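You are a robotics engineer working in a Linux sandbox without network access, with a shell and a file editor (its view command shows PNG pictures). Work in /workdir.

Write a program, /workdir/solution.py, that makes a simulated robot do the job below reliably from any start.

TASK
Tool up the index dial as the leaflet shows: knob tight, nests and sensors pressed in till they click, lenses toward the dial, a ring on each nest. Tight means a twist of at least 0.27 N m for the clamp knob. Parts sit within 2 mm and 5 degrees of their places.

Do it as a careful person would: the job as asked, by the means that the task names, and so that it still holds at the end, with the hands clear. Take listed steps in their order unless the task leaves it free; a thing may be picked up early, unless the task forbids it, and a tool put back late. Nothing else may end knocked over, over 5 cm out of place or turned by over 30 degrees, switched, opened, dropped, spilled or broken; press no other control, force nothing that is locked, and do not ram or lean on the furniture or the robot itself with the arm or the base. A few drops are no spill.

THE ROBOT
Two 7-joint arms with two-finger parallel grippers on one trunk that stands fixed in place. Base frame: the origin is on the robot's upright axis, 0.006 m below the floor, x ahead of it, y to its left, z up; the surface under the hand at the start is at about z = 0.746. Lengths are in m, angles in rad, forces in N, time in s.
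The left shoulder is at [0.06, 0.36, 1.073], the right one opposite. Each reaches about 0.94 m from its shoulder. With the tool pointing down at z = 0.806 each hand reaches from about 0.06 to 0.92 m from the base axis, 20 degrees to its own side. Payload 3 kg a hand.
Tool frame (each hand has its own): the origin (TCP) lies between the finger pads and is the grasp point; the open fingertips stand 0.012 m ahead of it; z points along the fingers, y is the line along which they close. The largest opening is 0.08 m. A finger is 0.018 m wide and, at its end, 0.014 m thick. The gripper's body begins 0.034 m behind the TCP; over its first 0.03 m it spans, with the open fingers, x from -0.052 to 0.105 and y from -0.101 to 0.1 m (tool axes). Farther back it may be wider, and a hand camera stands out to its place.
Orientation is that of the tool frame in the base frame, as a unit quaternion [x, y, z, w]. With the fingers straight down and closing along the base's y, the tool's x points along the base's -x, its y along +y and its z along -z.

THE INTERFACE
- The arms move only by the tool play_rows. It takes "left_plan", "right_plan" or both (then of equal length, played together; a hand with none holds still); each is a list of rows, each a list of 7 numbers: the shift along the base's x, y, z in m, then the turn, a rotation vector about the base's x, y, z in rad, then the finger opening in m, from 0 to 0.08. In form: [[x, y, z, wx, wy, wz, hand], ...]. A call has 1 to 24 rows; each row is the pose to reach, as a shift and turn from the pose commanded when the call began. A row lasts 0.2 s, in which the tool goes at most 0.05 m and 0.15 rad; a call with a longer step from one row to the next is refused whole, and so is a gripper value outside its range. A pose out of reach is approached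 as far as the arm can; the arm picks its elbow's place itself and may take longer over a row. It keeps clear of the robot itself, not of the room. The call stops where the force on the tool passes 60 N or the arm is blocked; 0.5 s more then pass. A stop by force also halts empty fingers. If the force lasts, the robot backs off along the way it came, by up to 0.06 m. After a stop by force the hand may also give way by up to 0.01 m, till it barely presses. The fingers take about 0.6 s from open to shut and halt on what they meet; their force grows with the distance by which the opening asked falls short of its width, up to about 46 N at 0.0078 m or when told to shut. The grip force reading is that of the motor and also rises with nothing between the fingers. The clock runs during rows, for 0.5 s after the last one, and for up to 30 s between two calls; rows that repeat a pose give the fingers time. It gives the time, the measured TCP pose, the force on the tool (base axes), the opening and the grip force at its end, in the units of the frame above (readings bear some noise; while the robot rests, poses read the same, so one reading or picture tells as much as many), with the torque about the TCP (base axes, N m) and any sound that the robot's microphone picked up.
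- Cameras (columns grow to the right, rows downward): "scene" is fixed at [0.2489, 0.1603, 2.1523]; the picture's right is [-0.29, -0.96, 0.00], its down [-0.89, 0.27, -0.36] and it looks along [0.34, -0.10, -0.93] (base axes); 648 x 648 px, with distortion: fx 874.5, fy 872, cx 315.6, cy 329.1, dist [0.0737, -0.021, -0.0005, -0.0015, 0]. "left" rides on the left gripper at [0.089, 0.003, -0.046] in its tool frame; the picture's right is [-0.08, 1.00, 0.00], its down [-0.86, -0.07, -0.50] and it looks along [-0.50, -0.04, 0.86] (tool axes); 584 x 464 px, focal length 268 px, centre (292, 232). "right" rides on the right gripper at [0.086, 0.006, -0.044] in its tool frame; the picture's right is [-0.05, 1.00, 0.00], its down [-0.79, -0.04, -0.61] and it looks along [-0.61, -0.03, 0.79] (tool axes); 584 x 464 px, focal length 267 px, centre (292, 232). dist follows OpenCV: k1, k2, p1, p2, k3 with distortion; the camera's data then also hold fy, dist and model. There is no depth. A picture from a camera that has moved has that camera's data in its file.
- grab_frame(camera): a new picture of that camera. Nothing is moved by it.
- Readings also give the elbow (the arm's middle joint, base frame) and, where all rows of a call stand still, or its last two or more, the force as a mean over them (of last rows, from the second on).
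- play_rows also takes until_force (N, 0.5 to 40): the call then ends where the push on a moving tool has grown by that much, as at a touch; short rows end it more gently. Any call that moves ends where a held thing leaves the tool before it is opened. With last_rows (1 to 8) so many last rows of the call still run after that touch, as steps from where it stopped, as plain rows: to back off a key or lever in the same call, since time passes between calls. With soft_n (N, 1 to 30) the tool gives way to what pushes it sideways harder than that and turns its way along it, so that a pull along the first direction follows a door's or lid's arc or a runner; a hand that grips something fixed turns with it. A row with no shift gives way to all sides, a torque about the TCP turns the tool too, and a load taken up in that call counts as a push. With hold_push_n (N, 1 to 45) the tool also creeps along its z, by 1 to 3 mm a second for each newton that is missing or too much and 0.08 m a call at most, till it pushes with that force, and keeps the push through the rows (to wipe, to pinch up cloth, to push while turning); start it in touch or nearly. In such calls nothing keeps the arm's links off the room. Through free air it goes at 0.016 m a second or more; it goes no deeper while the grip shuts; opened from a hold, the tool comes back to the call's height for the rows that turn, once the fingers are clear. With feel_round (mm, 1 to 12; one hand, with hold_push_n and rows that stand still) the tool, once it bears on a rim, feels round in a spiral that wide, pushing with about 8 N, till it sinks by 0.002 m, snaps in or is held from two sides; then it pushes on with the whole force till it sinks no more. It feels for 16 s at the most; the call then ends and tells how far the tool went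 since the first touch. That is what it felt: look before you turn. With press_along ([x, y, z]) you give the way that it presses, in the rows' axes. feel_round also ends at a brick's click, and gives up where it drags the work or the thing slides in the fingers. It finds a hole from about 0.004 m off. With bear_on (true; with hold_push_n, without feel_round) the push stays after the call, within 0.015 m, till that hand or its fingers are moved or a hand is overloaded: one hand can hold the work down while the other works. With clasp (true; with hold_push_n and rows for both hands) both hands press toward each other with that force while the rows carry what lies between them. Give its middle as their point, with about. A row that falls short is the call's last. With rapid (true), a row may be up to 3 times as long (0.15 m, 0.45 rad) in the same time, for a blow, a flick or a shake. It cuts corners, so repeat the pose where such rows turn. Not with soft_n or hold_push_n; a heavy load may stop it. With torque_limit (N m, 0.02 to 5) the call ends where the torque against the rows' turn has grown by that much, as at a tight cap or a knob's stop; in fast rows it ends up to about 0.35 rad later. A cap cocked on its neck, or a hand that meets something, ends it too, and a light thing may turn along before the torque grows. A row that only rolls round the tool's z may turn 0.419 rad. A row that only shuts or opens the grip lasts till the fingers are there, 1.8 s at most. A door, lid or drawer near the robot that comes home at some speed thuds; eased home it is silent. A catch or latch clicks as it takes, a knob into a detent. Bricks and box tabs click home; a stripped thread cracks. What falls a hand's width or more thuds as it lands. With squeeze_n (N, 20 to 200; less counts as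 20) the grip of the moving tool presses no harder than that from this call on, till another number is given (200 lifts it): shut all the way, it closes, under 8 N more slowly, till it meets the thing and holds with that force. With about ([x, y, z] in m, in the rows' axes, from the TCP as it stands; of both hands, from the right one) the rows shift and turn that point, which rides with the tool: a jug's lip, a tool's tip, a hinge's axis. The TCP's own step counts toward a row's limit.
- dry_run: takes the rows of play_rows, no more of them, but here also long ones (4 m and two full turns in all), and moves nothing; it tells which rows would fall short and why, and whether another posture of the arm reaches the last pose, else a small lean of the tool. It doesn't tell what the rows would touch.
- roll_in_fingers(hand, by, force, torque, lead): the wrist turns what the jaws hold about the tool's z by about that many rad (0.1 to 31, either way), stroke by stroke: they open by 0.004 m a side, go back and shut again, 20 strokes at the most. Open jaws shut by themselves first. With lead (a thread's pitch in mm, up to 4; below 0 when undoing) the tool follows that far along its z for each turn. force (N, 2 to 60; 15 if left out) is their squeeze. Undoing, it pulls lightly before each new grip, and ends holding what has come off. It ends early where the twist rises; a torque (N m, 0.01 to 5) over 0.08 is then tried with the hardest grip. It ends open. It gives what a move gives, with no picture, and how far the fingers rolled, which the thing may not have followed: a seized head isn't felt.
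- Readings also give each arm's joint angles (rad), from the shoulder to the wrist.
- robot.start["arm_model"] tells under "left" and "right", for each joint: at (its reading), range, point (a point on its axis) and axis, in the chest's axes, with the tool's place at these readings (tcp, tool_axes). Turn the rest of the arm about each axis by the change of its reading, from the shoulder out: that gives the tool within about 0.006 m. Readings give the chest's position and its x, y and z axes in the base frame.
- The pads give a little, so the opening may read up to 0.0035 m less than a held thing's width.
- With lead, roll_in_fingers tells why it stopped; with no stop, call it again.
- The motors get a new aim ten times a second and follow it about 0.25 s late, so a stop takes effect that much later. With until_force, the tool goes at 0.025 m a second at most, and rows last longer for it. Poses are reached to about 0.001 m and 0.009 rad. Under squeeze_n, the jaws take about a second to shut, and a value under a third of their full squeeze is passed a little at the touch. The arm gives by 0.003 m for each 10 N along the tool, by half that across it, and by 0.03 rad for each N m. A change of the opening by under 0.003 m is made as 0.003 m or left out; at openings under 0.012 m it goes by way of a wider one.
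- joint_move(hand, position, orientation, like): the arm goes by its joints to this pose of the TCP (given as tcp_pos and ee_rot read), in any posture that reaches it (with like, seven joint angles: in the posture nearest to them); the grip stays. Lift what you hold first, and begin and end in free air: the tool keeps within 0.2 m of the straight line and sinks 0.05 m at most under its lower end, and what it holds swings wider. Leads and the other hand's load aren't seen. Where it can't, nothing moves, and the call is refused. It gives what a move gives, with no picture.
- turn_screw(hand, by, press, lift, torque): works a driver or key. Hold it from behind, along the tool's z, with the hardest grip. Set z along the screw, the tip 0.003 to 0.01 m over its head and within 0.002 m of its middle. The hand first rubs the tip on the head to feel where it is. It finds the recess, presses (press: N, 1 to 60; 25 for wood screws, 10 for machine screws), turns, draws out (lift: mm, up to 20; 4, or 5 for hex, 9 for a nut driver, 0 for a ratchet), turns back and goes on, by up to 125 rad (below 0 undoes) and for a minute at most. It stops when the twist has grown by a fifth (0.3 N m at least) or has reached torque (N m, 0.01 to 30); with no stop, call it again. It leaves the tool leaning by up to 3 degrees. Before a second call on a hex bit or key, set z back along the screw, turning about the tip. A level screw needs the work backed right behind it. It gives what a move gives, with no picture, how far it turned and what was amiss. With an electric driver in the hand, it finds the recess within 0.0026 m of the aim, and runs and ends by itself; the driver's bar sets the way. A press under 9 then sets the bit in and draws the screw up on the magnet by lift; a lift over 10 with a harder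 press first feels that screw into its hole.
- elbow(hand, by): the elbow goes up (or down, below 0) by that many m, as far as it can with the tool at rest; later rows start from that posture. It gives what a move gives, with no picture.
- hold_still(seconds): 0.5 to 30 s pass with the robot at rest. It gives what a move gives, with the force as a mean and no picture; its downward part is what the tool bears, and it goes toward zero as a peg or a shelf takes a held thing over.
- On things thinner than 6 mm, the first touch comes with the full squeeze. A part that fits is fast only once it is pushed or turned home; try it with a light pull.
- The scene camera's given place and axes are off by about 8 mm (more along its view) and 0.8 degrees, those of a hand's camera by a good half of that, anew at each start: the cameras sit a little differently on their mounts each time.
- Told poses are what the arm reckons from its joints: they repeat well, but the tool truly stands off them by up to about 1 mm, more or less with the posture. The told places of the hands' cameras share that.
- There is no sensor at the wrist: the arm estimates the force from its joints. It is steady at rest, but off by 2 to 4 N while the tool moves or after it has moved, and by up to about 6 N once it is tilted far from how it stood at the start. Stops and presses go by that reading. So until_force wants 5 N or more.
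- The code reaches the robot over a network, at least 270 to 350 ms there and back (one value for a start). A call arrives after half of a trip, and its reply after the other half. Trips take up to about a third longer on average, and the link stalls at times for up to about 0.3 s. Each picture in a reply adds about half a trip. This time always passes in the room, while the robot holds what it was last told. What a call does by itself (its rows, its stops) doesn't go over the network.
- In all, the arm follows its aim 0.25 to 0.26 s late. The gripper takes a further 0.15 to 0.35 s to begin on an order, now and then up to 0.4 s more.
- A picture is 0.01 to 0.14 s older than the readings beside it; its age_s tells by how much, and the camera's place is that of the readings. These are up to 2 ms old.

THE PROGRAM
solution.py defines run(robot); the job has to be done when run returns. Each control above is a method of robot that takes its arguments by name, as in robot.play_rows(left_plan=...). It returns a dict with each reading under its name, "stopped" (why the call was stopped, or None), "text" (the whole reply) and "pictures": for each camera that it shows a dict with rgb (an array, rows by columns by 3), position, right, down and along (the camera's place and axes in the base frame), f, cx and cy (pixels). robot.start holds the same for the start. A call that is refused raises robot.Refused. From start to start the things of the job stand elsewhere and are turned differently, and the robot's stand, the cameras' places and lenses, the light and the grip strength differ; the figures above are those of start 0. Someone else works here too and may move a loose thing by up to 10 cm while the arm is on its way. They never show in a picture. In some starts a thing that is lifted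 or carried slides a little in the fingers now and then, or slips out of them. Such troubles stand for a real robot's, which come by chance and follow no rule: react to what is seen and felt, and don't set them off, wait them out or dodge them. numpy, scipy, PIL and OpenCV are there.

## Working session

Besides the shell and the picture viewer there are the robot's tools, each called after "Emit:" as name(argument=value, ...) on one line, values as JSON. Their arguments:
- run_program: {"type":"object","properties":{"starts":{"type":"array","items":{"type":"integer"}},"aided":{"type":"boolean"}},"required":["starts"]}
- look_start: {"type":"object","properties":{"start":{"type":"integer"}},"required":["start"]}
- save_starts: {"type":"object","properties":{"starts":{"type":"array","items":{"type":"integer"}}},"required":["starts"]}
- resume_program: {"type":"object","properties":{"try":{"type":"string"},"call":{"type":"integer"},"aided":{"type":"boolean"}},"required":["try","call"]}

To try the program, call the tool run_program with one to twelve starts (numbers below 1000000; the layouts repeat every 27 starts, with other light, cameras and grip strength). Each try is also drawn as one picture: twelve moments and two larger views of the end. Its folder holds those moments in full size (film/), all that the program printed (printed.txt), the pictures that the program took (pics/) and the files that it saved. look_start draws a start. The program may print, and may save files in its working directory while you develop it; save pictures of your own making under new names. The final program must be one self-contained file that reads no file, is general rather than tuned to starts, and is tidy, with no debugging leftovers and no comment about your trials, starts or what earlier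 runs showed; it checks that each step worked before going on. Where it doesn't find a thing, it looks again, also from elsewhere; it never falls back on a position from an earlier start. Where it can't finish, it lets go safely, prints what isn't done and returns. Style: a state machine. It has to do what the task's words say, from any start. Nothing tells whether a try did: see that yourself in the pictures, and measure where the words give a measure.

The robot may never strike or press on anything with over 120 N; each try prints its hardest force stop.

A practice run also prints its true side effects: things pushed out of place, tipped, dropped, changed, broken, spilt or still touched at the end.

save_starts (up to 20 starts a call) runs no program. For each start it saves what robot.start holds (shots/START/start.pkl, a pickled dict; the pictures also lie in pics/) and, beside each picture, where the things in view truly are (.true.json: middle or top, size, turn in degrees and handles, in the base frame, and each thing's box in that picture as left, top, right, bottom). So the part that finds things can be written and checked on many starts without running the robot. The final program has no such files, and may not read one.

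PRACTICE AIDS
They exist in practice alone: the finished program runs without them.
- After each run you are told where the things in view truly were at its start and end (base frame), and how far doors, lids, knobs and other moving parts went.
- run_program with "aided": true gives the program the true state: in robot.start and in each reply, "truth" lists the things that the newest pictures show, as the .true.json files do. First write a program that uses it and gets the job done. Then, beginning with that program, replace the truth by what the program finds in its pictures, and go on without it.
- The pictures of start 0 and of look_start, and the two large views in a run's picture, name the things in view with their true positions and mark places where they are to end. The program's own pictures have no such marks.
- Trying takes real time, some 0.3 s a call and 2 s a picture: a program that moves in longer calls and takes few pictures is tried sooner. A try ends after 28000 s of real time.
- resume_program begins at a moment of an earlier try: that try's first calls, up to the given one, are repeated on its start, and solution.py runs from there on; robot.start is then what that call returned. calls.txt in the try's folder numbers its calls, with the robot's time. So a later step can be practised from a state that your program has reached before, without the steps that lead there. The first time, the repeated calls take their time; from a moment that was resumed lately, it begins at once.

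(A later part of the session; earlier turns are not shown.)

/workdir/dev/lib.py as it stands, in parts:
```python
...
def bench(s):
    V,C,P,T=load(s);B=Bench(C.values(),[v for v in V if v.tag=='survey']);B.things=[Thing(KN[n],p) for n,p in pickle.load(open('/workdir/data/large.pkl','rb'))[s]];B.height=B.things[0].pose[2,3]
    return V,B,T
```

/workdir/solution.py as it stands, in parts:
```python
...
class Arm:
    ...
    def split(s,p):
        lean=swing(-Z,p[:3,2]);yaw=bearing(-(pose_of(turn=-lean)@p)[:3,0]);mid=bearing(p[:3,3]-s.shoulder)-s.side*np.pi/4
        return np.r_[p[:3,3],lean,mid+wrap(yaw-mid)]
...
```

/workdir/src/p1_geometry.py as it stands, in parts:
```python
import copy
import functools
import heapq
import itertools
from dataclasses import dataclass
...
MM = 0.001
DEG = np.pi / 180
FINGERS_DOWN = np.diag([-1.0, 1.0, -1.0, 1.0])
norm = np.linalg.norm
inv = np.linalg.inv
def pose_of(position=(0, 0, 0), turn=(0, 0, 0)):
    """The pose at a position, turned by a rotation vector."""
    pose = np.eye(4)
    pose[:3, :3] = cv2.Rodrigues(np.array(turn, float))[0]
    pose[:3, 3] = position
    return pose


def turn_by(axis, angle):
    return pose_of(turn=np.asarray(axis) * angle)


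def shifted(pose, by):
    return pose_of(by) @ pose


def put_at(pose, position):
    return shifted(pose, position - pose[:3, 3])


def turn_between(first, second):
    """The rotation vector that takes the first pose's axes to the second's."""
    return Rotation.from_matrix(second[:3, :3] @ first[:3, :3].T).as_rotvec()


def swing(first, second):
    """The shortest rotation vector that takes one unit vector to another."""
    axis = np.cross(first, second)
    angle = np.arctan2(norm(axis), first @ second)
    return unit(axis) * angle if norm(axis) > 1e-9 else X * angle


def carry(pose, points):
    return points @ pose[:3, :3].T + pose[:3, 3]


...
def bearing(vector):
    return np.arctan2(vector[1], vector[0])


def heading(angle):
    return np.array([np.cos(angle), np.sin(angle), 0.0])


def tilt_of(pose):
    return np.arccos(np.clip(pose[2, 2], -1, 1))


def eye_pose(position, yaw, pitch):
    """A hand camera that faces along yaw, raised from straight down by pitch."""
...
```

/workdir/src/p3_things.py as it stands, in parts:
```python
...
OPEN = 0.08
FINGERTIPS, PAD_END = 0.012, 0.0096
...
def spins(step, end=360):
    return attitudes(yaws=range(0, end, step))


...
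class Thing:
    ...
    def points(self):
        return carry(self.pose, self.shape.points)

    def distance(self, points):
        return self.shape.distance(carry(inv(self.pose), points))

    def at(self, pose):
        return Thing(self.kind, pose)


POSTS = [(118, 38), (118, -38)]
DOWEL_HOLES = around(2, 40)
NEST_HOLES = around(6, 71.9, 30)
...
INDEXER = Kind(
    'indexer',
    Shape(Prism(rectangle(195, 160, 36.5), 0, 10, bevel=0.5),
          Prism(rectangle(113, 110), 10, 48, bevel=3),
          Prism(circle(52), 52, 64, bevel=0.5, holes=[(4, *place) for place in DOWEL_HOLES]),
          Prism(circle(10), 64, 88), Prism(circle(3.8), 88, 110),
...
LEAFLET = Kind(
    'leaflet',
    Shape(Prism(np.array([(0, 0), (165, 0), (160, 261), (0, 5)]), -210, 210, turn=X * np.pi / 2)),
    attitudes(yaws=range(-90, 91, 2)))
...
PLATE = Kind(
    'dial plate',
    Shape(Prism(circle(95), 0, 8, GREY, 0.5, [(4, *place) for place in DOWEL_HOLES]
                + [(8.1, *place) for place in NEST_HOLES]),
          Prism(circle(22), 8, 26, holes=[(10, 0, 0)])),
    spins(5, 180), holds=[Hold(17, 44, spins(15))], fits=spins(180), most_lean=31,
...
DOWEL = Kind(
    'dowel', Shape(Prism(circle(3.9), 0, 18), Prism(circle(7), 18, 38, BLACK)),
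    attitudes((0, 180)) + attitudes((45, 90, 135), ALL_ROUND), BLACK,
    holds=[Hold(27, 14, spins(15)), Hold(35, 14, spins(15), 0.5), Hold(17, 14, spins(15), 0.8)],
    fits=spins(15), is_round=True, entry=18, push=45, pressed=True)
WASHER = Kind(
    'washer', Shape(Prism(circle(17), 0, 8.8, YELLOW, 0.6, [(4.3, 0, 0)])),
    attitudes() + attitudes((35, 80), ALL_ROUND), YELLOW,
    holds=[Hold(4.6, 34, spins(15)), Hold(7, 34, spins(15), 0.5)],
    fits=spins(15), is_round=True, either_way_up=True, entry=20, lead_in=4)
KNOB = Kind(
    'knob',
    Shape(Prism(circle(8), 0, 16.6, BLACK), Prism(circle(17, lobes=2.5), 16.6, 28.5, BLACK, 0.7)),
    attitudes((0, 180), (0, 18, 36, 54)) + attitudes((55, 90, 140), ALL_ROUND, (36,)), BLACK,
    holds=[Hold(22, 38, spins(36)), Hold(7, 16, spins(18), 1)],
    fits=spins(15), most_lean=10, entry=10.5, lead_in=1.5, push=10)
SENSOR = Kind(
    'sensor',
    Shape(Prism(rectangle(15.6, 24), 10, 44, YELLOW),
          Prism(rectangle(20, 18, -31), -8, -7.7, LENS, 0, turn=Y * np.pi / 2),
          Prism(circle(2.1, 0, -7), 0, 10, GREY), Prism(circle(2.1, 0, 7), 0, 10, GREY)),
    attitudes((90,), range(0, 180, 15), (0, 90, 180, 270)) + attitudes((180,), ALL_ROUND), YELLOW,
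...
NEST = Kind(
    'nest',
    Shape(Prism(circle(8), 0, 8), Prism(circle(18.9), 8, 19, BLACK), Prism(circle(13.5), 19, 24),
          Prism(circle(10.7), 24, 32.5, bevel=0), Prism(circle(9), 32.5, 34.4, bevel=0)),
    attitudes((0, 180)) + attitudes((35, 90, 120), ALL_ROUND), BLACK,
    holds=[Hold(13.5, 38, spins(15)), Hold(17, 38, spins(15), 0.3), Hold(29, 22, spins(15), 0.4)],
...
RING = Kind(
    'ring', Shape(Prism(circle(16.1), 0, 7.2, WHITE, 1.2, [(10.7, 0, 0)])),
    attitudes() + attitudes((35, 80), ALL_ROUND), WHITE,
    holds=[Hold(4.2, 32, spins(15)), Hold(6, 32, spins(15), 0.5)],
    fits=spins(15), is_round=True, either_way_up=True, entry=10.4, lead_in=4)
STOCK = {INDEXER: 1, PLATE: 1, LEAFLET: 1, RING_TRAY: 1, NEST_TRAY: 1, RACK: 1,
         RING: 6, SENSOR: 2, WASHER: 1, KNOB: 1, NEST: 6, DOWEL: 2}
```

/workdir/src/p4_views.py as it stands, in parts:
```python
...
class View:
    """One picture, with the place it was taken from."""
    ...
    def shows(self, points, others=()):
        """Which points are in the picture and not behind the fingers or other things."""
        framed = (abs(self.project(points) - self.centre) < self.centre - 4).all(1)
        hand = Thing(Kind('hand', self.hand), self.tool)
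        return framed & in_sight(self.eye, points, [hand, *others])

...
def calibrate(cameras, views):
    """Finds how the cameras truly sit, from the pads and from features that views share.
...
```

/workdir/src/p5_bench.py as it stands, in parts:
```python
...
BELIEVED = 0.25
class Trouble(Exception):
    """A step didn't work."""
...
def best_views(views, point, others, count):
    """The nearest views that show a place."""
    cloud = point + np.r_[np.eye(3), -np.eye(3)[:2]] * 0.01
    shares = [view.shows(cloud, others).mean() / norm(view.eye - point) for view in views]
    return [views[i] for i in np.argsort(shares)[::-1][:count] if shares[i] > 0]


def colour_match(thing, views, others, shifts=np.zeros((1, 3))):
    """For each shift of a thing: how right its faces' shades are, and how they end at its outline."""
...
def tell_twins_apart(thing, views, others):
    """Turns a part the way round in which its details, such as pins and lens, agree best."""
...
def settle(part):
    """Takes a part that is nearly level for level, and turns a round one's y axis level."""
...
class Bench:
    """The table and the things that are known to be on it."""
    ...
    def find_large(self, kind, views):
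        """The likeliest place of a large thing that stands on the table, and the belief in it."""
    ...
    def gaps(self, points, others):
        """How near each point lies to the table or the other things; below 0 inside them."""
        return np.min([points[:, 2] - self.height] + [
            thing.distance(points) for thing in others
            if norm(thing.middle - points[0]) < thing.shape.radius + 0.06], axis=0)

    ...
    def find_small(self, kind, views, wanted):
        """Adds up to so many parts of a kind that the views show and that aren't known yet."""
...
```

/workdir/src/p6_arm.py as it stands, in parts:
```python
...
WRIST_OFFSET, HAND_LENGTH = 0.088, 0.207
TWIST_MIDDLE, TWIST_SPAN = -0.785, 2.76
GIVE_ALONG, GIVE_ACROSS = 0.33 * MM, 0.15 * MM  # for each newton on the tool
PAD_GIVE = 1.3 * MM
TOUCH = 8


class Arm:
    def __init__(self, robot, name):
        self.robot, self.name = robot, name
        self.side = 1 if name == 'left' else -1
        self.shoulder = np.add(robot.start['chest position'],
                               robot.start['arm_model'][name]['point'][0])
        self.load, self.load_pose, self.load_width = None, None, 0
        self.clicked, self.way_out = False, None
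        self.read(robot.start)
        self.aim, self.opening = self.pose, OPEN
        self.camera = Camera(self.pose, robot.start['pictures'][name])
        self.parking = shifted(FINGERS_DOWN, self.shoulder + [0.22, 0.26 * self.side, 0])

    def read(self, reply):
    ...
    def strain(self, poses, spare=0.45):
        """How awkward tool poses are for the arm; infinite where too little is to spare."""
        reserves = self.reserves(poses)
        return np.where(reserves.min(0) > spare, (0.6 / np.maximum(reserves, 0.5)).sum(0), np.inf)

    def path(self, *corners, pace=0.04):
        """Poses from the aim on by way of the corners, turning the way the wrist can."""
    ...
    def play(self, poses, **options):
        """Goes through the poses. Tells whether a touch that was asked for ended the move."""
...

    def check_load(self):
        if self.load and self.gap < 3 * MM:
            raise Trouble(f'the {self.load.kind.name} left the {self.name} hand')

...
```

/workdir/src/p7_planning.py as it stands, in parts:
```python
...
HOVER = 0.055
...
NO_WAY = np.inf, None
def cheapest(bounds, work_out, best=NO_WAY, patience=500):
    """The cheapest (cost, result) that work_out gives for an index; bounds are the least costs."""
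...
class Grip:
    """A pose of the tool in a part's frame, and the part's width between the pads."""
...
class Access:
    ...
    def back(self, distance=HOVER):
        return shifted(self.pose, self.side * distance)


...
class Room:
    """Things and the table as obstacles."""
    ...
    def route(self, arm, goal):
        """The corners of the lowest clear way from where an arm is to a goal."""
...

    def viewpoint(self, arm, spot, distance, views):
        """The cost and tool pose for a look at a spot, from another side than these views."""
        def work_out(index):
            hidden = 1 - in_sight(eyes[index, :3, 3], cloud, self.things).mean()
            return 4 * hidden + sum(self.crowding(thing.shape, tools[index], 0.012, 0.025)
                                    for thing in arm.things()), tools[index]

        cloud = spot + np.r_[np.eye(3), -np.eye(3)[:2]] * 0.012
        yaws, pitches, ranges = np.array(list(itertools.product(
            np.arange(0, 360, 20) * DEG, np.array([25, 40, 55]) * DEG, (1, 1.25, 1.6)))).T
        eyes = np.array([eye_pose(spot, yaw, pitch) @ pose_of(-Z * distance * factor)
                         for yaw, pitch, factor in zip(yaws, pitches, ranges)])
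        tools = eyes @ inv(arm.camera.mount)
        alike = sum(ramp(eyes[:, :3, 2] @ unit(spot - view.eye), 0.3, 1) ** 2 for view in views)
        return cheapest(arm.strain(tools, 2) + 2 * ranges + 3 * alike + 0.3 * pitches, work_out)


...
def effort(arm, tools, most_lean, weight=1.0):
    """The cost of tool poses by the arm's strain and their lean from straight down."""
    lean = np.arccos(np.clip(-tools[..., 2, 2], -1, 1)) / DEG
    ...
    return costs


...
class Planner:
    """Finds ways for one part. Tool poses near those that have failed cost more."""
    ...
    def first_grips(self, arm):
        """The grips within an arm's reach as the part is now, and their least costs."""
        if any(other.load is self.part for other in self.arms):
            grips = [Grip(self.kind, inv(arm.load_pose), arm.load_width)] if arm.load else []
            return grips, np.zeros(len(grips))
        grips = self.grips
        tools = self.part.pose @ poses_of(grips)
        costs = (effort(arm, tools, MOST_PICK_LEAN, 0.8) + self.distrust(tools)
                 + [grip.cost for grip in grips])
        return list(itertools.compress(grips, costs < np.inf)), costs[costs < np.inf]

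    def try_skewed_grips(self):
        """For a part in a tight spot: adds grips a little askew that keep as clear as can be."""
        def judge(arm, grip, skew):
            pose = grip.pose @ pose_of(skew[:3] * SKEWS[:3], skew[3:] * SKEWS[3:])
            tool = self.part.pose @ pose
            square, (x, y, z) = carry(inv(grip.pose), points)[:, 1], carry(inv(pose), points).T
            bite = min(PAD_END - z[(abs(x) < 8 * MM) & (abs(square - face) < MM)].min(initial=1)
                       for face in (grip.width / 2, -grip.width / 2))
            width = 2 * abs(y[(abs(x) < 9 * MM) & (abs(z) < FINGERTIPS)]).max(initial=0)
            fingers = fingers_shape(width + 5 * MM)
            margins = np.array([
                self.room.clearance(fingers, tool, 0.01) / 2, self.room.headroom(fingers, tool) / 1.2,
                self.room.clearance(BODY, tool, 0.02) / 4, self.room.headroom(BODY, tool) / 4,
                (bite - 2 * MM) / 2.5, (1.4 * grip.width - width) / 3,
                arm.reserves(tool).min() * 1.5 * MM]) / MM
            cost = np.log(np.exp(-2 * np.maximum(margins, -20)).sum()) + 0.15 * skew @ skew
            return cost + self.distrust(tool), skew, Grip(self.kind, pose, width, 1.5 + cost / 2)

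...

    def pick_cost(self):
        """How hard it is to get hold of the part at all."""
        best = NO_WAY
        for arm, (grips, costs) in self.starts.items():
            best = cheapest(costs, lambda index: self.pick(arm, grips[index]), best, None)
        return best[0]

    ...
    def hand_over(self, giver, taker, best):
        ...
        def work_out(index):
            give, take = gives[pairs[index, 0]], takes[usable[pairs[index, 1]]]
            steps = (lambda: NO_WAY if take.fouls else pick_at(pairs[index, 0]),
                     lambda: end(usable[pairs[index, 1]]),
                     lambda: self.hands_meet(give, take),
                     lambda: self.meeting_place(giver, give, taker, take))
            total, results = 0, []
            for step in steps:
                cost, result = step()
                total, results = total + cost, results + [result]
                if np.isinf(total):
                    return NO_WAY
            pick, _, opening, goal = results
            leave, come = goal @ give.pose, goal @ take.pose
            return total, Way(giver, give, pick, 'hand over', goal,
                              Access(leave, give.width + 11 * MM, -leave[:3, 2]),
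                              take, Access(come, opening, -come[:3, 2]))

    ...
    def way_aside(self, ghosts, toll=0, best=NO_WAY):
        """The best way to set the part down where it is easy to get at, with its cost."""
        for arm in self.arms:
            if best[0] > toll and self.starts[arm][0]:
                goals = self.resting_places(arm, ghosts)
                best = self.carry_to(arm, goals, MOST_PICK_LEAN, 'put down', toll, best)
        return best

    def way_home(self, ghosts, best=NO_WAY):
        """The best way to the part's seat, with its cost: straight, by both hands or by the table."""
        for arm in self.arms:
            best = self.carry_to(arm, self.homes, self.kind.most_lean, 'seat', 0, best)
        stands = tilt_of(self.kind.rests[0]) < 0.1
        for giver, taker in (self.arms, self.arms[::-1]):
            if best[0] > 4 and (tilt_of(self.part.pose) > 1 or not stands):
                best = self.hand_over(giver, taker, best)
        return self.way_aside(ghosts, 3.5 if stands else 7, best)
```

```bash
cd /workdir && python - <<'E'
p='/workdir/src/p7_planning.py';s=open(p).read()
s=s.replace("Grip(self.kind, pose, width, 1.5 + cost / 2)","Grip(self.kind, pose, width, 2 + max(cost, -3) / 2)")
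s=s.replace('''    def viewpoint(self, arm, spot, distance, views):
        """The cost and tool pose for a look at a spot, from another side than these views."""''','''    def viewpoint(self, arm, other, spot, distance, views):
        """The cost and tool pose for a look at a spot, from another side than these views."""''')
s=s.replace('''        return cheapest(arm.strain(tools, 2) + 2 * ranges + 3 * alike + 0.3 * pitches, work_out)
''','''        costs = arm.strain(tools, 2) + 2 * ranges + 3 * alike + 0.3 * pitches
        costs[arm.side * ((tools - other.pose) @ WRIST)[:, 1] < 0.2] = np.inf
        return cheapest(costs, work_out)

    def pressing(self, arm, point):
        """The cost and tool pose for pressing down on a point with the shut fingers."""
        leans = np.repeat([0, -15, 15, -30, 30], 24) * DEG
        tools = np.array([shifted(spin @ turn_by(Y, lean) @ FINGERS_DOWN, point)
                          @ pose_of([0.007 * np.sign(lean), 0, -FINGERTIPS])
                          for spin, lean in zip(itertools.cycle(spins(15)), leans)])
        return cheapest(effort(arm, tools, 45, 4),
                        lambda index: self.access(tools[index], 0, [Z], rooms=(0,)))
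''')
open(p,'w').write(s)

p='/workdir/src/p6_arm.py';s=open(p).read()
s=s.replace("TWIST_MIDDLE, TWIST_SPAN =","WRIST = np.array([0, 0, -HAND_LENGTH, 1])\nTWIST_MIDDLE, TWIST_SPAN =",1)
s=s[:s.index("    def check_load(self)")]+'''    def holds_load(self):
        return self.gap > 5 * MM

    def check_load(self):
        if self.load and not self.holds_load():
            raise Trouble(f'the {self.load.kind.name} left the {self.name} hand')

    def tool_for(self, pose, lift=0):
        """The tool pose that puts the load so many mm above a pose."""
        return shifted(pose, Z * lift * MM) @ inv(self.load_pose)

    def go(self, *corners):
        """Moves through free air."""
        self.play(self.path(*corners, pace=0.025 if self.load else 0.04))
        drift = (self.pose - self.aim)[:3, 3]
        share = 1 if norm(drift) > 2 * MM else 0.2
        turned = pose_of(turn=turn_between(self.aim, self.pose) * share) @ self.aim
        self.aim = put_at(turned, self.aim[:3, 3] + drift * share)

    def feel_to(self, goal, force=TOUCH):
        """Moves slowly in a straight line. Tells whether it touched something on the way."""
        return self.play(self.path(goal, pace=3 * MM), until_force=force)

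    def feel_round(self):
        """Feels in a spiral for the hole or peg on whose rim the load bears."""
        self.read(self.robot.play_rows(**{f'{self.name}_plan': [[0] * 6 + [self.opening]] * 10},
                                       hold_push_n=12, feel_round=3.5, press_along=[0, 0, -1]))
        self.aim = self.pose
        self.check_load()

    def push_down(self, force, rest, done):
        """Pushes down in small steps, giving way sideways, till a force or a condition is met."""
        for _ in range(30):
            load = self.force - rest
            if load[2] > force - 1.5 or done():
                return
            sideways = np.clip(load - np.clip(load, -1.5, 1.5), -7, 7) * [1, 1, 0] * GIVE_ACROSS
            self.play([shifted(self.aim, sideways - Z * min(force - load[2], 10) * GIVE_ALONG)])

    def ease_off(self):
        """Takes the aim back to where the tool is, so that it pushes no more."""
        self.play(self.path(put_at(self.aim, self.pose[:3, 3])))

    def screw_on(self):
        """Turns the load on for a while, and lets go. Tells whether it has come tight."""
        reply = self.robot.roll_in_fingers(hand=self.name, by=31, force=20, torque=TIGHT, lead=PITCH)
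        self.load = None
        self.read(reply)
        self.aim, self.opening = self.pose, min(self.gap, OPEN)
        return 'rose to the torque' in (reply['stopped'] or '')

    def set_opening(self, opening):
        if abs(opening - self.opening) > 1e-4:
            self.opening = opening
            self.play([self.aim])

    def grip(self, part, width):
        self.set_opening(0)
        if not 0.7 * width - 2 * MM < self.gap + PAD_GIVE < width + 6 * MM:
            raise Trouble(f'the {self.name} hand did not get hold of the {part.kind.name}')
        self.load, self.load_pose = part, inv(self.pose) @ part.pose

    def let_go(self, opening):
        self.load = None
        self.set_opening(min(opening, OPEN))

    def leave(self):
        """Goes back out of a close place."""
        way_out, self.way_out = self.way_out, None
        if way_out is not None:
            self.go(put_at(self.aim, way_out))

    def rest(self):
        self.read(self.robot.hold_still(seconds=1))

    def look(self):
        picture = self.robot.grab_frame(camera=self.name)['pictures'][self.name]
        return View(self.camera, picture, self.gap)
'''
s=s.replace("TOUCH = 8\n","TOUCH = 8\nTIGHT, PITCH = 0.5, 1.25  # of the knob, in N m and mm\n")
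s=s.replace("self.load, self.load_pose, self.load_width = None, None, 0","self.load, self.load_pose = None, None")
open(p,'w').write(s)
p='/workdir/src/p7_planning.py';s=open(p).read()
s=s.replace("arm.load_width","arm.gap + PAD_GIVE")
open(p,'w').write(s)

p='/workdir/src/p5_bench.py';s=open(p).read()
s+='''
    def still_there(self, thing, views):
        """Fits a thing anew to the views that show its place, and tells whether it is there."""
        others, seen = self.others(thing), thing.at(thing.pose)
        views = best_views(views, thing.middle, others, 7)
        if len(views) < 3:
            return True
        if thing.kind.shade == METAL:
            belief = fit_pose(seen, views, others, (3, 3, 1, 0, 0, 2))
        else:
            belief = self.belief(seen, views, others, (2, 2, 2, 4, 4, 4))
            settle(seen)
        thing.pose = seen.pose
        return belief > 0.7 * BELIEVED

    def take_stock(self, views, kinds, fixed=()):
        """Forgets the things that the views no longer show, and looks for those that are missing."""
        self.things = [thing for thing in self.things
                       if thing in fixed or self.still_there(thing, views)]
        for kind in kinds:
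            missing = STOCK[kind] - sum(thing.kind is kind for thing in self.things)
            if kind.shade != METAL:
                self.find_small(kind, views, missing)
            elif missing:
                belief, thing = self.find_large(kind, views)
                self.things += [thing] if belief > BELIEVED else []
            self.height = next((thing.pose[2, 3] for thing in self.things if thing.kind is INDEXER),
                               self.height)
'''
open(p,'w').write(s)
E
cat > src/p8_job.py <<'E'


# ---------------------------------------------------------------------------
# The job
# ---------------------------------------------------------------------------

# Camera places for a look over the table: x, y toward the arm's own side, z, yaw and pitch.
SURVEY = [(0.58, 0.10, 1.15, 70, 15), (0.60, 0.15, 1.12, 0, 30), (0.33, 0.12, 1.13, 0, 20),
          (0.40, 0.25, 1.10, -30, 55), (0.33, 0.42, 1.13, -20, 20), (0.58, 0.50, 1.12, -90, 25)]
MOST_TROUBLES, MOST_PLANS = 10, 40  # for one seat


@dataclass(eq=False)
class Seat:
    """Where a part belongs: a place (mm) in the frame of the part that bears it."""
    kind: Kind
    base: 'Seat' = None
    place: tuple = ()
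    part: Thing = None

    @property
    def pose(self):
        frame = self.base.part.pose if self.base.part else self.base.pose
        return frame @ pose_of(np.array(self.place) * MM)


def leaflet_steps(indexer):
    plate = Seat(PLATE, indexer, (0, 0, 64))
    return [plate, *(Seat(DOWEL, plate, (*hole, -10)) for hole in DOWEL_HOLES),
            Seat(WASHER, plate, (0, 0, 26)), Seat(KNOB, plate, (0, 0, 35.3)),
            *(Seat(SENSOR, indexer, (*post, 57.5)) for post in POSTS),
            *(Seat(NEST, plate, (*hole, 0)) for hole in NEST_HOLES),
            *(Seat(RING, plate, (*hole, 24.3)) for hole in NEST_HOLES)]


def offset(part, pose):
    """How far (mm) and by what angle (degrees) a part is off a pose."""
    turn = turn_between(pose, part.pose)
    if part.kind.is_round or part.kind is KNOB:
        turn = swing(pose[:3, 2], part.pose[:3, 2])
    return norm(part.middle - part.at(pose).middle) / MM, norm(turn) / DEG


def is_near(part, pose, distance, angle):
    return np.all(np.less(offset(part, pose), (distance, angle)))


class Job:
    """The state machine. Each state is a method that returns the next state."""

    def __init__(self, robot):
        self.robot = robot
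        self.arms = [Arm(robot, 'left'), Arm(robot, 'right')]
        self.other = dict(zip(self.arms, self.arms[::-1]))
        self.middle = np.mean([arm.pose[1, 3] for arm in self.arms])
        self.indexer = Seat(INDEXER)
        self.seats = leaflet_steps(self.indexer)
        self.bench = self.part = self.way = None
        self.surveys = self.troubles = self.plans = 0
        self.failed, self.studied = [], []

    def run(self):
        state = self.survey
        while state:
            try:
                state = state()
            except (Trouble, self.robot.Refused) as trouble:
                print(f'Trouble in "{state.__name__}": {trouble}')
                self.troubles += 1
                state = self.recover if self.troubles < MOST_TROUBLES else self.finish

    # -- What the states share --

    @property
    def seat(self):
        return next((seat for seat in self.seats if not seat.part), None)

    def mounted(self):
        return [seat.part for seat in [self.indexer, *self.seats] if seat.part]

    def ghosts(self):
        """The parts that are still to come, in their places."""
        return [Thing(seat.kind, seat.pose) for seat in self.seats if not seat.part]

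    def planner(self, part, *more_things):
        home = next(seat.pose for seat in self.seats if seat.kind is part.kind and not seat.part)
        return Planner(self.arms, self.bench, part, home, self.failed, more_things)

    def room(self, arm, *but):
        things = self.bench.others(arm.load, *but) + self.other[arm].things()
        return Room(things, self.bench.height)

    def move(self, arm, goal):
        if norm(goal - arm.aim) > 1e-3:
            arm.go(*(self.room(arm).route(arm, goal) if self.indexer.part else [goal]))

    def park(self, arm):
        if norm((arm.parking - arm.aim)[:3, 3]) > 0.01:
            self.move(arm, arm.parking)

    def look_round(self, spot, distance, count, target=None, views=()):
        """Adds views of a spot from different sides, taken with the hands that are free."""
        views = list(views)
        free = [arm for arm in self.arms if not arm.load]
        for _ in range(count):
            options = []
            for arm in free:
                other = copy.copy(self.other[arm])
                other.pose = other.pose if other.load else other.parking
                room = Room(self.bench.others(target) + other.things(), self.bench.height)
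                cost, tool = room.viewpoint(arm, other, spot, distance, views)
                options += [(cost + norm((tool - arm.aim)[:3, 3]), arm, tool)] if cost < np.inf else []
            if options:
                _, arm, tool = min(options, key=lambda option: option[0])
                if self.other[arm] in free:
                    self.park(self.other[arm])
                self.move(arm, tool)
                views.append(arm.look())
        return views

    def confirm_part(self, arm):
        """Fits the loose part in a hand's view; it has to be about where it was."""
        part, view = self.part, arm.look()
        others, seen = self.bench.others(part), part.at(part.pose)
        if view.shows(part.points[::10], others).mean() > 0.4:
            share = fit_pose(seen, [view], others, (2, 2, 0.7, 0.5, 0.5, 3))
            faces, _ = colour_match(seen, [view], others)
            if share < 0.25 or faces < 0.4 or not is_near(seen, part.pose, 5, 10):
                raise Trouble(f'the {part.kind.name} is not where it was')
            part.pose = seen.pose

    def refit_load(self, arm, views):
        """Finds how the part sits in a hand, also if it has slid or turned there."""
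        part = arm.load
        others = self.bench.others(part) + (arm.things() if len(views) > 1 else [])
        closing = arm.pose[:3, 1]
        faces = [part.pose[:3, :3] @ side[:3, 1] for hold in part.kind.holds for side in hold.sides]
        squared = pose_of(turn=swing(max(faces, key=closing.dot), closing) @ arm.pose[:3, :3])
        guesses = [part.at(shifted(arm.pose @ turn_by(Y, angle * DEG) @ squared @ arm.load_pose, -Z * drop))
                   for angle in (0, -15, 15, -30, 30) for drop in (0, 5 * MM)] + [part.at(part.pose)]
        best = 1.15 * fit_pose(part, views, others, (1.2, 0.6, 0.8, 0.7, 1, 0.7), frame=arm.pose) + 0.03
        for guess in guesses:
            share = fit_pose(guess, views, others, (4, 1.5, 4, 5, 10, 5), (6, 4, 3, 2, 1.2), frame=arm.pose)
            if share > best:
                best, part.pose = share, guess.pose
        arm.load_pose = inv(arm.pose) @ part.pose
        return best

    def sits_as_planned(self):
        return is_near(self.part, self.way.arm.pose @ inv(self.way.grip.pose), 3, 6)

    def base_shift(self, seat, views):
        """The small move that takes a seat from where it is known to be to where the views show it."""
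        base = seat.base.part
        seen = base.at(base.pose)
        hands = [thing for arm in self.arms if arm.load and len(views) > 1 for thing in arm.things()]
        fit_pose(seen, views, self.bench.others(base) + hands, (1, 1, 1, 0, 0, 0.5), (3, 2, 1.2))
        return seen.pose @ inv(base.pose)

    def is_seated(self, seat, part, views):
        """Whether the views show a part in its seat."""
        home = self.base_shift(seat, views) @ seat.pose
        others = self.bench.others(part)
        poses = [put_at(turn_by(Z, bearing(part.pose[:3, 0])), home[:3, 3]) if part.kind is PLATE else home]
        trials = [part.at(pose) for pose in (home @ spins(18, 72) if part.kind is KNOB else poses)]
        shares = [fit_pose(trial, views, others, (0.7, 0.7, 2, 2, 2, 2)) for trial in trials]
        seen = trials[np.argmax(shares)]
        tell_twins_apart(seen, views, others)
        faces, _ = colour_match(seen, views, others)
        return max(shares) > 0.2 and faces > 0.3 and is_near(seen, poses[0], 2, 5)

    def parts_in_the_way(self, loose):
        """The loose parts that have to be moved before the next seat is filled."""
        ghost, *later = self.ghosts()
        yield from (part for part in loose if part.kind is not PLATE
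                    and min(ghost.distance(part.points - Z * z).min() for z in (0, 0.02)) < 2 * MM)
        if ghost.kind is PLATE:
            plates = [part for part in loose if part.kind is PLATE]
            small = [part for part in loose if part.kind is not PLATE]
            for part in sorted(small, key=lambda part: -norm(part.middle - ghost.middle)):
                if any(norm((part.points - plate.middle)[:, :2], axis=1).min() < 0.097 for plate in plates):
                    yield part
                elif min(norm((part.middle - other.middle)[:2]) for other in later) < 0.12:
                    then = self.planner(part, ghost, *later).pick_cost(2)
                    if then >= 2 or then > self.planner(part).pick_cost(2) + 0.8:
                        yield part

    def plan_aside(self, part):
        planner = self.planner(part)
        best = planner.way_aside(self.ghosts())
        if best[0] > 2.5 and not any(arm.load for arm in self.arms):
            planner.try_skewed_grips()
            best = planner.way_aside(self.ghosts())
        return best

    def plan_home(self, parts):
        best, chosen = NO_WAY, parts[0]
        for part in sorted(parts, key=lambda part: norm(part.middle - self.seat.pose[:3, 3])):
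            if best[0] > 1.8:
                better = self.planner(part).way_home(self.ghosts(), best)
                best, chosen = better, part if better[0] < best[0] else chosen
        return chosen, best if best[0] < 9 else self.plan_aside(chosen)

    # -- The states --

    def survey(self):
        """Looks over the whole table, each time from places a little different."""
        views, cameras = [], [arm.camera for arm in self.arms]
        nudge = heading(2.4 * self.surveys) * min(self.surveys, 1) * 0.04
        self.surveys += 1
        for arm in self.arms:
            self.park(self.other[arm])
            arm.set_opening(OPEN)
            for x, y, z, yaw, pitch in SURVEY:
                eye = eye_pose(nudge + [x, self.middle + y * arm.side, z], yaw * arm.side * DEG, pitch * DEG)
                self.move(arm, eye @ inv(arm.camera.mount))
                views.append(arm.look())
        if not self.indexer.part:
            calibrate(cameras, views)
            self.bench = Bench(cameras, views)
            self.bench.take_stock(views, [kind for kind in STOCK if kind.shade == METAL])
            if not {INDEXER, LEAFLET} <= {thing.kind for thing in self.bench.things}:
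                raise Trouble('the indexer or the leaflet was not found')
            self.indexer.part = self.bench.things[0]
        views += self.look_round(self.indexer.part.middle, 0.22, 4, self.indexer.part)
        if not self.seats[0].part:
            calibrate(cameras, views)
            self.bench.still_there(self.indexer.part, views)
        self.bench.take_stock(views, STOCK, self.mounted())
        return self.choose

    def search(self):
        """Looks for the part from several sides, about where it was last."""
        if self.part in self.bench.things:
            self.bench.things.remove(self.part)
        spot = self.part.middle
        while self.bench.gaps(spot[None], self.bench.things) > 0.02:
            spot = spot - Z * 0.005
        for arm in self.arms:
            arm.set_opening(OPEN)
        self.bench.take_stock(self.look_round(spot, 0.22, 4), STOCK, self.mounted())
        self.part = None
        return self.choose if len(self.bench.things) == sum(STOCK.values()) else self.survey

    def choose(self):
        """Settles which part is moved next, and how."""
        if not self.seat:
            return self.inspect
        self.plans += 1
        if self.plans > MOST_PLANS:
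            return self.finish
        held = [arm.load for arm in self.arms if arm.load]
        loose = [thing for thing in self.bench.others(*self.mounted()) if thing.kind.holds]
        parts = (held or list(itertools.islice(self.parts_in_the_way(loose), 1))
                 or [part for part in loose if part.kind is self.seat.kind])
        if not parts:
            self.part = None
            raise Trouble(f'no {self.seat.kind.name} was found')
        if parts[0].kind is self.seat.kind:
            self.part, (_, self.way) = self.plan_home(parts)
        else:
            self.part, (_, self.way) = parts[0], self.plan_aside(parts[0])
        if not held and self.part not in self.studied and (not self.way or self.way.grip.cost >= 0.5):
            return self.study
        if not self.way:
            raise Trouble(f'there is no way to move the {self.part.kind.name}')
        return getattr(self, self.way.step) if held else self.pick

    def study(self):
        """Takes a closer look at a part that is hard to get at."""
        self.studied.append(self.part)
        if not self.bench.still_there(self.part, self.look_round(self.part.middle, 0.17, 3, self.part)):
            raise Trouble(f'the {self.part.kind.name} is not where it was')
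        return self.choose

    def pick(self):
        way, arm, part = self.way, self.way.arm, self.part
        self.park(self.other[arm])
        arm.set_opening(way.pick.opening)
        self.move(arm, way.pick.back())
        before = part.middle
        self.confirm_part(arm)
        way.pick.pose = shifted(way.pick.pose, part.middle - before)
        arm.go(way.pick.back())
        arm.way_out = arm.aim[:3, 3]
        if arm.feel_to(way.pick.pose):
            if norm((arm.pose - way.pick.pose)[:3, 3]) > 2.5 * MM:
                raise Trouble(f'the hand met something on its way to the {part.kind.name}')
            arm.play([shifted(arm.aim, way.pick.side * 0.7 * MM)])
        arm.grip(part, way.grip.width)
        arm.leave()
        return getattr(self, way.step)

    def put_down(self):
        way, arm = self.way, self.way.arm
        self.park(self.other[arm])
        self.move(arm, way.end.back(0.025))
        self.refit_load(arm, [arm.look()])
        if not self.sits_as_planned():
            return self.look_at_load
        arm.go(arm.tool_for(way.goal, 8))
        arm.way_out = arm.aim[:3, 3] + Z * HOVER
        if not arm.feel_to(arm.tool_for(way.goal, -7), 6):
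            raise Trouble(f'the {self.part.kind.name} did not come down on the table')
        arm.let_go(way.end.opening)
        arm.leave()
        self.part.pose = way.goal
        self.confirm_part(arm)
        return self.choose

    def hand_over(self):
        way, giver, taker = self.way, self.way.arm, self.other[self.way.arm]
        self.park(taker)
        self.move(giver, way.end.pose)
        taker.set_opening(way.take.opening)
        self.move(taker, way.take.back())
        self.refit_load(giver, [taker.look(), giver.look()])
        if not self.sits_as_planned():
            return self.choose
        way.take.pose = self.part.pose @ way.next_grip.pose
        taker.go(way.take.back())
        taker.way_out = taker.aim[:3, 3]
        if taker.feel_to(way.take.pose):
            raise Trouble('the hands met before the part was reached')
        taker.grip(self.part, way.next_grip.width)
        taker.way_out, giver.way_out = None, way.end.back()[:3, 3]
        giver.let_go(way.end.opening)
        giver.leave()
        self.refit_load(taker, [taker.look(), giver.look()])
        return self.choose

    def look_at_load(self):
        """The free hand looks at how the part sits in the other one."""
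        arm, = (arm for arm in self.arms if arm.load)
        self.refit_load(arm, self.look_round(self.part.middle, 0.18, 2, self.part, [arm.look()]))
        return self.choose

    def insert(self):
        way, arm, part, kind = self.way, self.way.arm, self.part, self.part.kind

        def height():
            return (part.pose - home)[2, 3] / MM

        def is_in():
            return height() < kind.entry - kind.lead_in

        self.park(self.other[arm])
        self.move(arm, arm.tool_for(way.goal, kind.entry + 12))
        views = [arm.look()]
        self.refit_load(arm, views)
        if not self.sits_as_planned():
            return self.look_at_load
        home = self.base_shift(self.seat, views) @ way.goal
        arm.go(arm.tool_for(home, kind.entry + 4))
        arm.way_out, arm.clicked, rest = arm.aim[:3, 3] + Z * 0.04, False, arm.force
        arm.feel_to(arm.tool_for(home, -5))
        if not is_in():
            arm.push_down(min(kind.push, 18), rest, is_in)
            if not is_in() and kind is not DOWEL:
                arm.ease_off()
                arm.feel_round()
            if not is_in():
                raise Trouble(f'the {kind.name} did not go in')
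            arm.feel_to(shifted(arm.aim, -Z * (height() + 5) * MM))
        arm.push_down(kind.push, rest, lambda: arm.clicked or height() < -2.5)
        arm.ease_off()
        if kind is KNOB:
            return self.tighten
        if height() > 2.5 and not kind.pressed:
            raise Trouble(f'the {kind.name} did not go all the way down')
        arm.let_go(way.end.opening)
        arm.leave()
        return self.press if kind.pressed and not arm.clicked else self.check

    def tighten(self):
        arm = self.way.arm
        if not any(arm.screw_on() for _ in range(6)):
            raise Trouble('the knob did not come tight')
        arm.let_go(OPEN)
        arm.leave()
        return self.check

    def press(self):
        """Presses the part home with the shut fingers."""
        arm, kind = self.way.arm, self.part.kind
        top = carry(self.seat.pose, Z * kind.shape.corners[:, 2].max())
        _, access = self.room(arm, self.part).pressing(arm, top)
        if not access:
            raise Trouble(f'there is no room to press the {kind.name}')
        arm.set_opening(0)
        self.move(arm, access.back((kind.entry + 8) * MM))
        arm.way_out, rest = access.back(0.035)[:3, 3], arm.force
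        if not arm.feel_to(access.back(-8 * MM)):
            raise Trouble(f'the {kind.name} was not felt')
        arm.push_down(kind.push, rest, lambda: arm.clicked)
        arm.ease_off()
        arm.leave()
        if kind.clicks and not arm.clicked:
            raise Trouble(f'the {kind.name} did not click')
        return self.check

    def check(self):
        seat, part, views = self.seat, self.part, [self.way.arm.look()]
        if part.kind is PLATE or not self.is_seated(seat, part, views):
            views = self.look_round(part.middle, 0.19, 2, part, views)
            if not self.is_seated(seat, part, views):
                raise Trouble(f'the {part.kind.name} does not sit right')
        if part.kind is PLATE:
            fit_pose(part, views, self.bench.others(part), (2, 2, 2, 1, 1, 3))
            turn = turn_between(self.way.goal, part.pose)[2]
            if abs(turn) > 1.2 * DEG:
                raise Trouble('the dowel holes do not line up')
            self.way.goal = self.way.goal @ turn_by(Z, turn)
        seat.part, part.pose = part, self.way.goal
        self.part, self.troubles, self.plans, self.failed = None, 0, 0, []
        return self.choose

    def inspect(self):
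        """Looks whether everything still sits in its place."""
        views = self.look_round(self.seats[0].part.middle + Z * 0.03, 0.22, 4)
        for seat in self.seats:
            if not self.is_seated(seat, seat.part, views):
                self.part, seat.part = seat.part, None
                raise Trouble(f'a {seat.kind.name} has left its place')
        return self.finish

    def recover(self):
        """Frees the hands, and finds out what has become of the part."""
        for arm in self.arms:
            arm.rest()
            if arm.load and not arm.holds_load():
                arm.load = None
            if arm.way_out is not None:
                self.failed.append(arm.aim)
                if not arm.load and arm.opening == 0 and arm.gap > 2 * MM:
                    arm.ease_off()
                    arm.let_go(arm.gap + 8 * MM)
                arm.leave()
        if any(arm.load for arm in self.arms):
            return self.look_at_load
        return self.search if self.part else self.survey

    def finish(self):
        """Sets down what a hand still holds, clears the hands and tells what isn't done."""
        for arm in self.arms:
            with contextlib.suppress(Trouble, self.robot.Refused):
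                arm.leave()
                if arm.load:
                    _, self.way = self.plan_aside(arm.load)
                    if self.way:
                        self.put_down()
            with contextlib.suppress(Trouble, self.robot.Refused):
                if arm.load:
                    arm.way_out, arm.load = arm.aim[:3, 3] + Z * 0.03, None
                    arm.feel_to(shifted(arm.aim, Z * (self.bench.height - arm.aim[2, 3])))
                    arm.let_go(arm.gap + 10 * MM)
                arm.leave()
                self.park(arm)
        left = collections.Counter(seat.kind.name for seat in self.seats if not seat.part)
        print('Not fitted: ' + ', '.join(f'{count} x {name}' for name, count in left.items())
              if left else 'The index dial is tooled up.')


def run(robot):
    Job(robot).run()
E
python - <<'E'
p='/workdir/src/p7_planning.py';s=open(p).read()
s=s.replace("'hand over'","'hand_over'").replace("'put down'","'put_down'").replace("'seat', 0","'insert', 0")
s=s.replace('''    def pick_cost(self):
        """How hard it is to get hold of the part at all."""
        best = NO_WAY
''','''    def pick_cost(self, limit=np.inf):
        """How hard it is to get hold of the part at all, up to a limit."""
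        best = limit, None
''')
open(p,'w').write(s)
p='/workdir/src/p1_geometry.py';s=open(p).read()
s=s.replace("import copy\n","import collections\nimport contextlib\nimport copy\n").replace("import heapq\n","")
open(p,'w').write(s)
p='/workdir/src/p3_things.py';s=open(p).read()
s=s.replace("entry=10.5, lead_in=1.5","entry=10.5, lead_in=0.8")
open(p,'w').write(s)
E
cat > dev/hooks.py <<'E'


# ======== practice hooks (not part of the solution) ========
import pickle, time, traceback, sys
np.set_printoptions(precision=1, suppress=True, linewidth=200)
cv2.setNumThreads(1)
_LOG = open('log.txt', 'w'); _S = dict(t=0, n=0, truth=[], job=None, pics=0); _SNAP = []; _VIEWS = []
def L(*a): print(f"[{_S['n']} {_S['t']:.0f}s]", *a, file=_LOG, flush=True)
class _Robot:
    def __init__(s, r): s.r = r; s.start = r.start; s.Refused = r.Refused
    def __getattr__(s, name):
        def call(**k):
            _S['n'] += 1
            o = getattr(s.r, name)(**k); _S['t'] = o.get('t', _S['t'])
            if name == 'grab_frame': _S['truth'] = o.get('truth') or []
            else:
                extra = [l for l in o['text'].split('\n') if not l.startswith(('t:', 'left_', 'right_', 'chest', 'left joints', 'right joints')) and 'as was asked' not in l and l.strip()]
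                if extra: L('   >>', name, ' | '.join(extra)[:400])
            return o
        return call
def _err(t):
    names = {'dial plate': 'dial plate', 'dowel': 'pull dowel', 'washer': 'thick washer', 'ring': 'sample ring', 'sensor': 'ring sensor', 'knob': 'clamp knob', 'nest': 'ring nest'}
    c = [a for a in _S['truth'] if a['name'] == names.get(t.kind.name) and norm(t.middle - a['centre']) < .02]
    return f"est-true {(t.middle - c[0]['centre']) * 1000} tilt {tilt_of(t.pose) / DEG:.1f}/{c[0]['tilt']}" if c else ''
def _wrap(owner, name, after):
    f = getattr(owner, name) if not isinstance(owner, dict) else owner[name]
    @functools.wraps(f)
    def g(*a, **k):
        r = f(*a, **k); after(r, *a, **k); return r
    if isinstance(owner, dict): owner[name] = g
    else: setattr(owner, name, g)
def _lean(p): return round(180 - tilt_of(p) / DEG)
def _state(name):
    f = getattr(Job, name)
    @functools.wraps(f)
    def g(s):
        L('==', name, s.part.kind.name if s.part else '', f'cpu {time.process_time():.0f}')
        if s.bench: _SNAP.append((_S['n'], name, [(t.kind.name, t.pose) for t in s.bench.things], s.bench.things.index(s.part) if s.part in s.bench.things else None, [s.bench.things.index(q.part) if q.part else None for q in s.seats], [(a.pose, a.gap, a.load_pose if a.load else None) for a in s.arms], list(s.failed)))
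        try: r = f(s)
        except Exception as e: L('!! TROUBLE', repr(e)); raise
        w = s.way
        if name == 'choose' and w and s.seat:
            L(f"   {s.part.kind.name} at {s.part.middle * 1000} tilt {tilt_of(s.part.pose) / DEG:.0f}: {w.arm.name} {w.step} w{w.grip.width * 1000:.0f} c{w.grip.cost:.1f} tcp {w.grip.pose[:3, 3] * 1000} lean {_lean(w.pick.pose) if w.pick else '-'},{_lean(w.end.pose)} open {w.pick.opening * 1000 if w.pick else 0:.0f} to {w.goal[:3, 3] * 1000}")
        if name in ('survey', 'search'): L('   stock', len(s.bench.things), 'z', round(s.bench.height, 4))
        return r
    setattr(Job, name, g)
for _n in 'survey search choose study pick put_down hand_over look_at_load insert tighten press check inspect recover finish drag'.split():
    if hasattr(Job, _n): _state(_n)
def _arm(tag):
    def after(r, a, *x, **k):
        j = _S['job']; h = ''
        if j.seat and j.indexer.part and j.part and norm((j.seat.pose - a.pose)[:2, 3]) < .04:
            h = f"rel {((a.load.pose if a.load else a.pose) - j.seat.pose)[:3, 3] * 1000}"
        L(f"   {tag} {r if r is not None else ''} {h} lag {(a.pose - a.aim)[:3, 3] * 1000} F {a.force} gap {a.gap * 1000:.1f}")
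    return after
for _n in 'feel_to feel_round push_down grip screw_on ease_off'.split(): _wrap(Arm, _n, _arm(_n))
def _look(v, a):
    v.n = len(_VIEWS); _VIEWS.append((_S['n'], a.name, cv2.imencode('.jpg', v.rgb, [1, 97])[1], v.told, v.focal, v.centre, a.gap, _S['truth']))
_wrap(Arm, 'look', _look)
_fit = fit_pose
def fit_pose(thing, views, *a, **k):
    p = thing.pose; r = _fit(thing, views, *a, **k); fr = sys._getframe(1)
    if fr.f_code.co_name.startswith('<'): fr = fr.f_back
    who = fr.f_code.co_name
    if who in ('confirm_part', 'base_shift', 'is_seated', 'check', 'line_up') or (who == 'refit_load' and thing is _S['job'].part):
        L(f"   {who} {thing.kind.name} v{[getattr(v, 'n', -1) for v in views]} share {r:.2f} col {colour_match(thing, views, a[0])[0][0]:.2f} moved {(thing.middle - thing.at(p).middle) * 1000} {turn_between(p, thing.pose) / DEG} {_err(thing)}")
    return r
_wrap(Job, 'refit_load', lambda r, s, arm, views: L(f"   load best {r:.2f} off plan {np.array(offset(arm.load, arm.pose @ inv((s.way.grip if arm is s.way.arm else s.way.next_grip).pose)))} {_err(arm.load)}"))
def run(robot):
    job = _S['job'] = Job(_Robot(robot))
    try: job.run()
    except Exception: L('!! CRASH', traceback.format_exc()); print(traceback.format_exc()[-600:])
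    L('end', f'cpu {time.process_time():.0f}')
    b = job.bench
    pickle.dump(dict(start={k: v for k, v in robot.start.items() if k not in ('left', 'right', 'scene')}, snaps=_SNAP, views=_VIEWS, cams=[vars(a.camera) for a in job.arms], bench=b and (b.height, b.bare, b.inland)), open('dump.pkl', 'wb'))
E
cat > dev/build.sh <<'E'
#!/bin/sh
# build.sh [dev]  -> solution.py (with practice hooks if 'dev')
cd /workdir; cat src/p*.py > solution.py
[ "$1" = dev ] && cat dev/hooks.py >> solution.py
python -c "import ast;ast.parse(open('/workdir/solution.py').read())" && wc -l solution.py
E
chmod +x dev/build.sh; dev/build.sh dev; cd /tmp && python -c "
import sys;sys.path.insert(0,'/workdir');import solution"; python -m pyflakes /workdir/solution.py 2>&1 | head
```

```text
2103 solution.py
python3.13: No module named pyflakes
```

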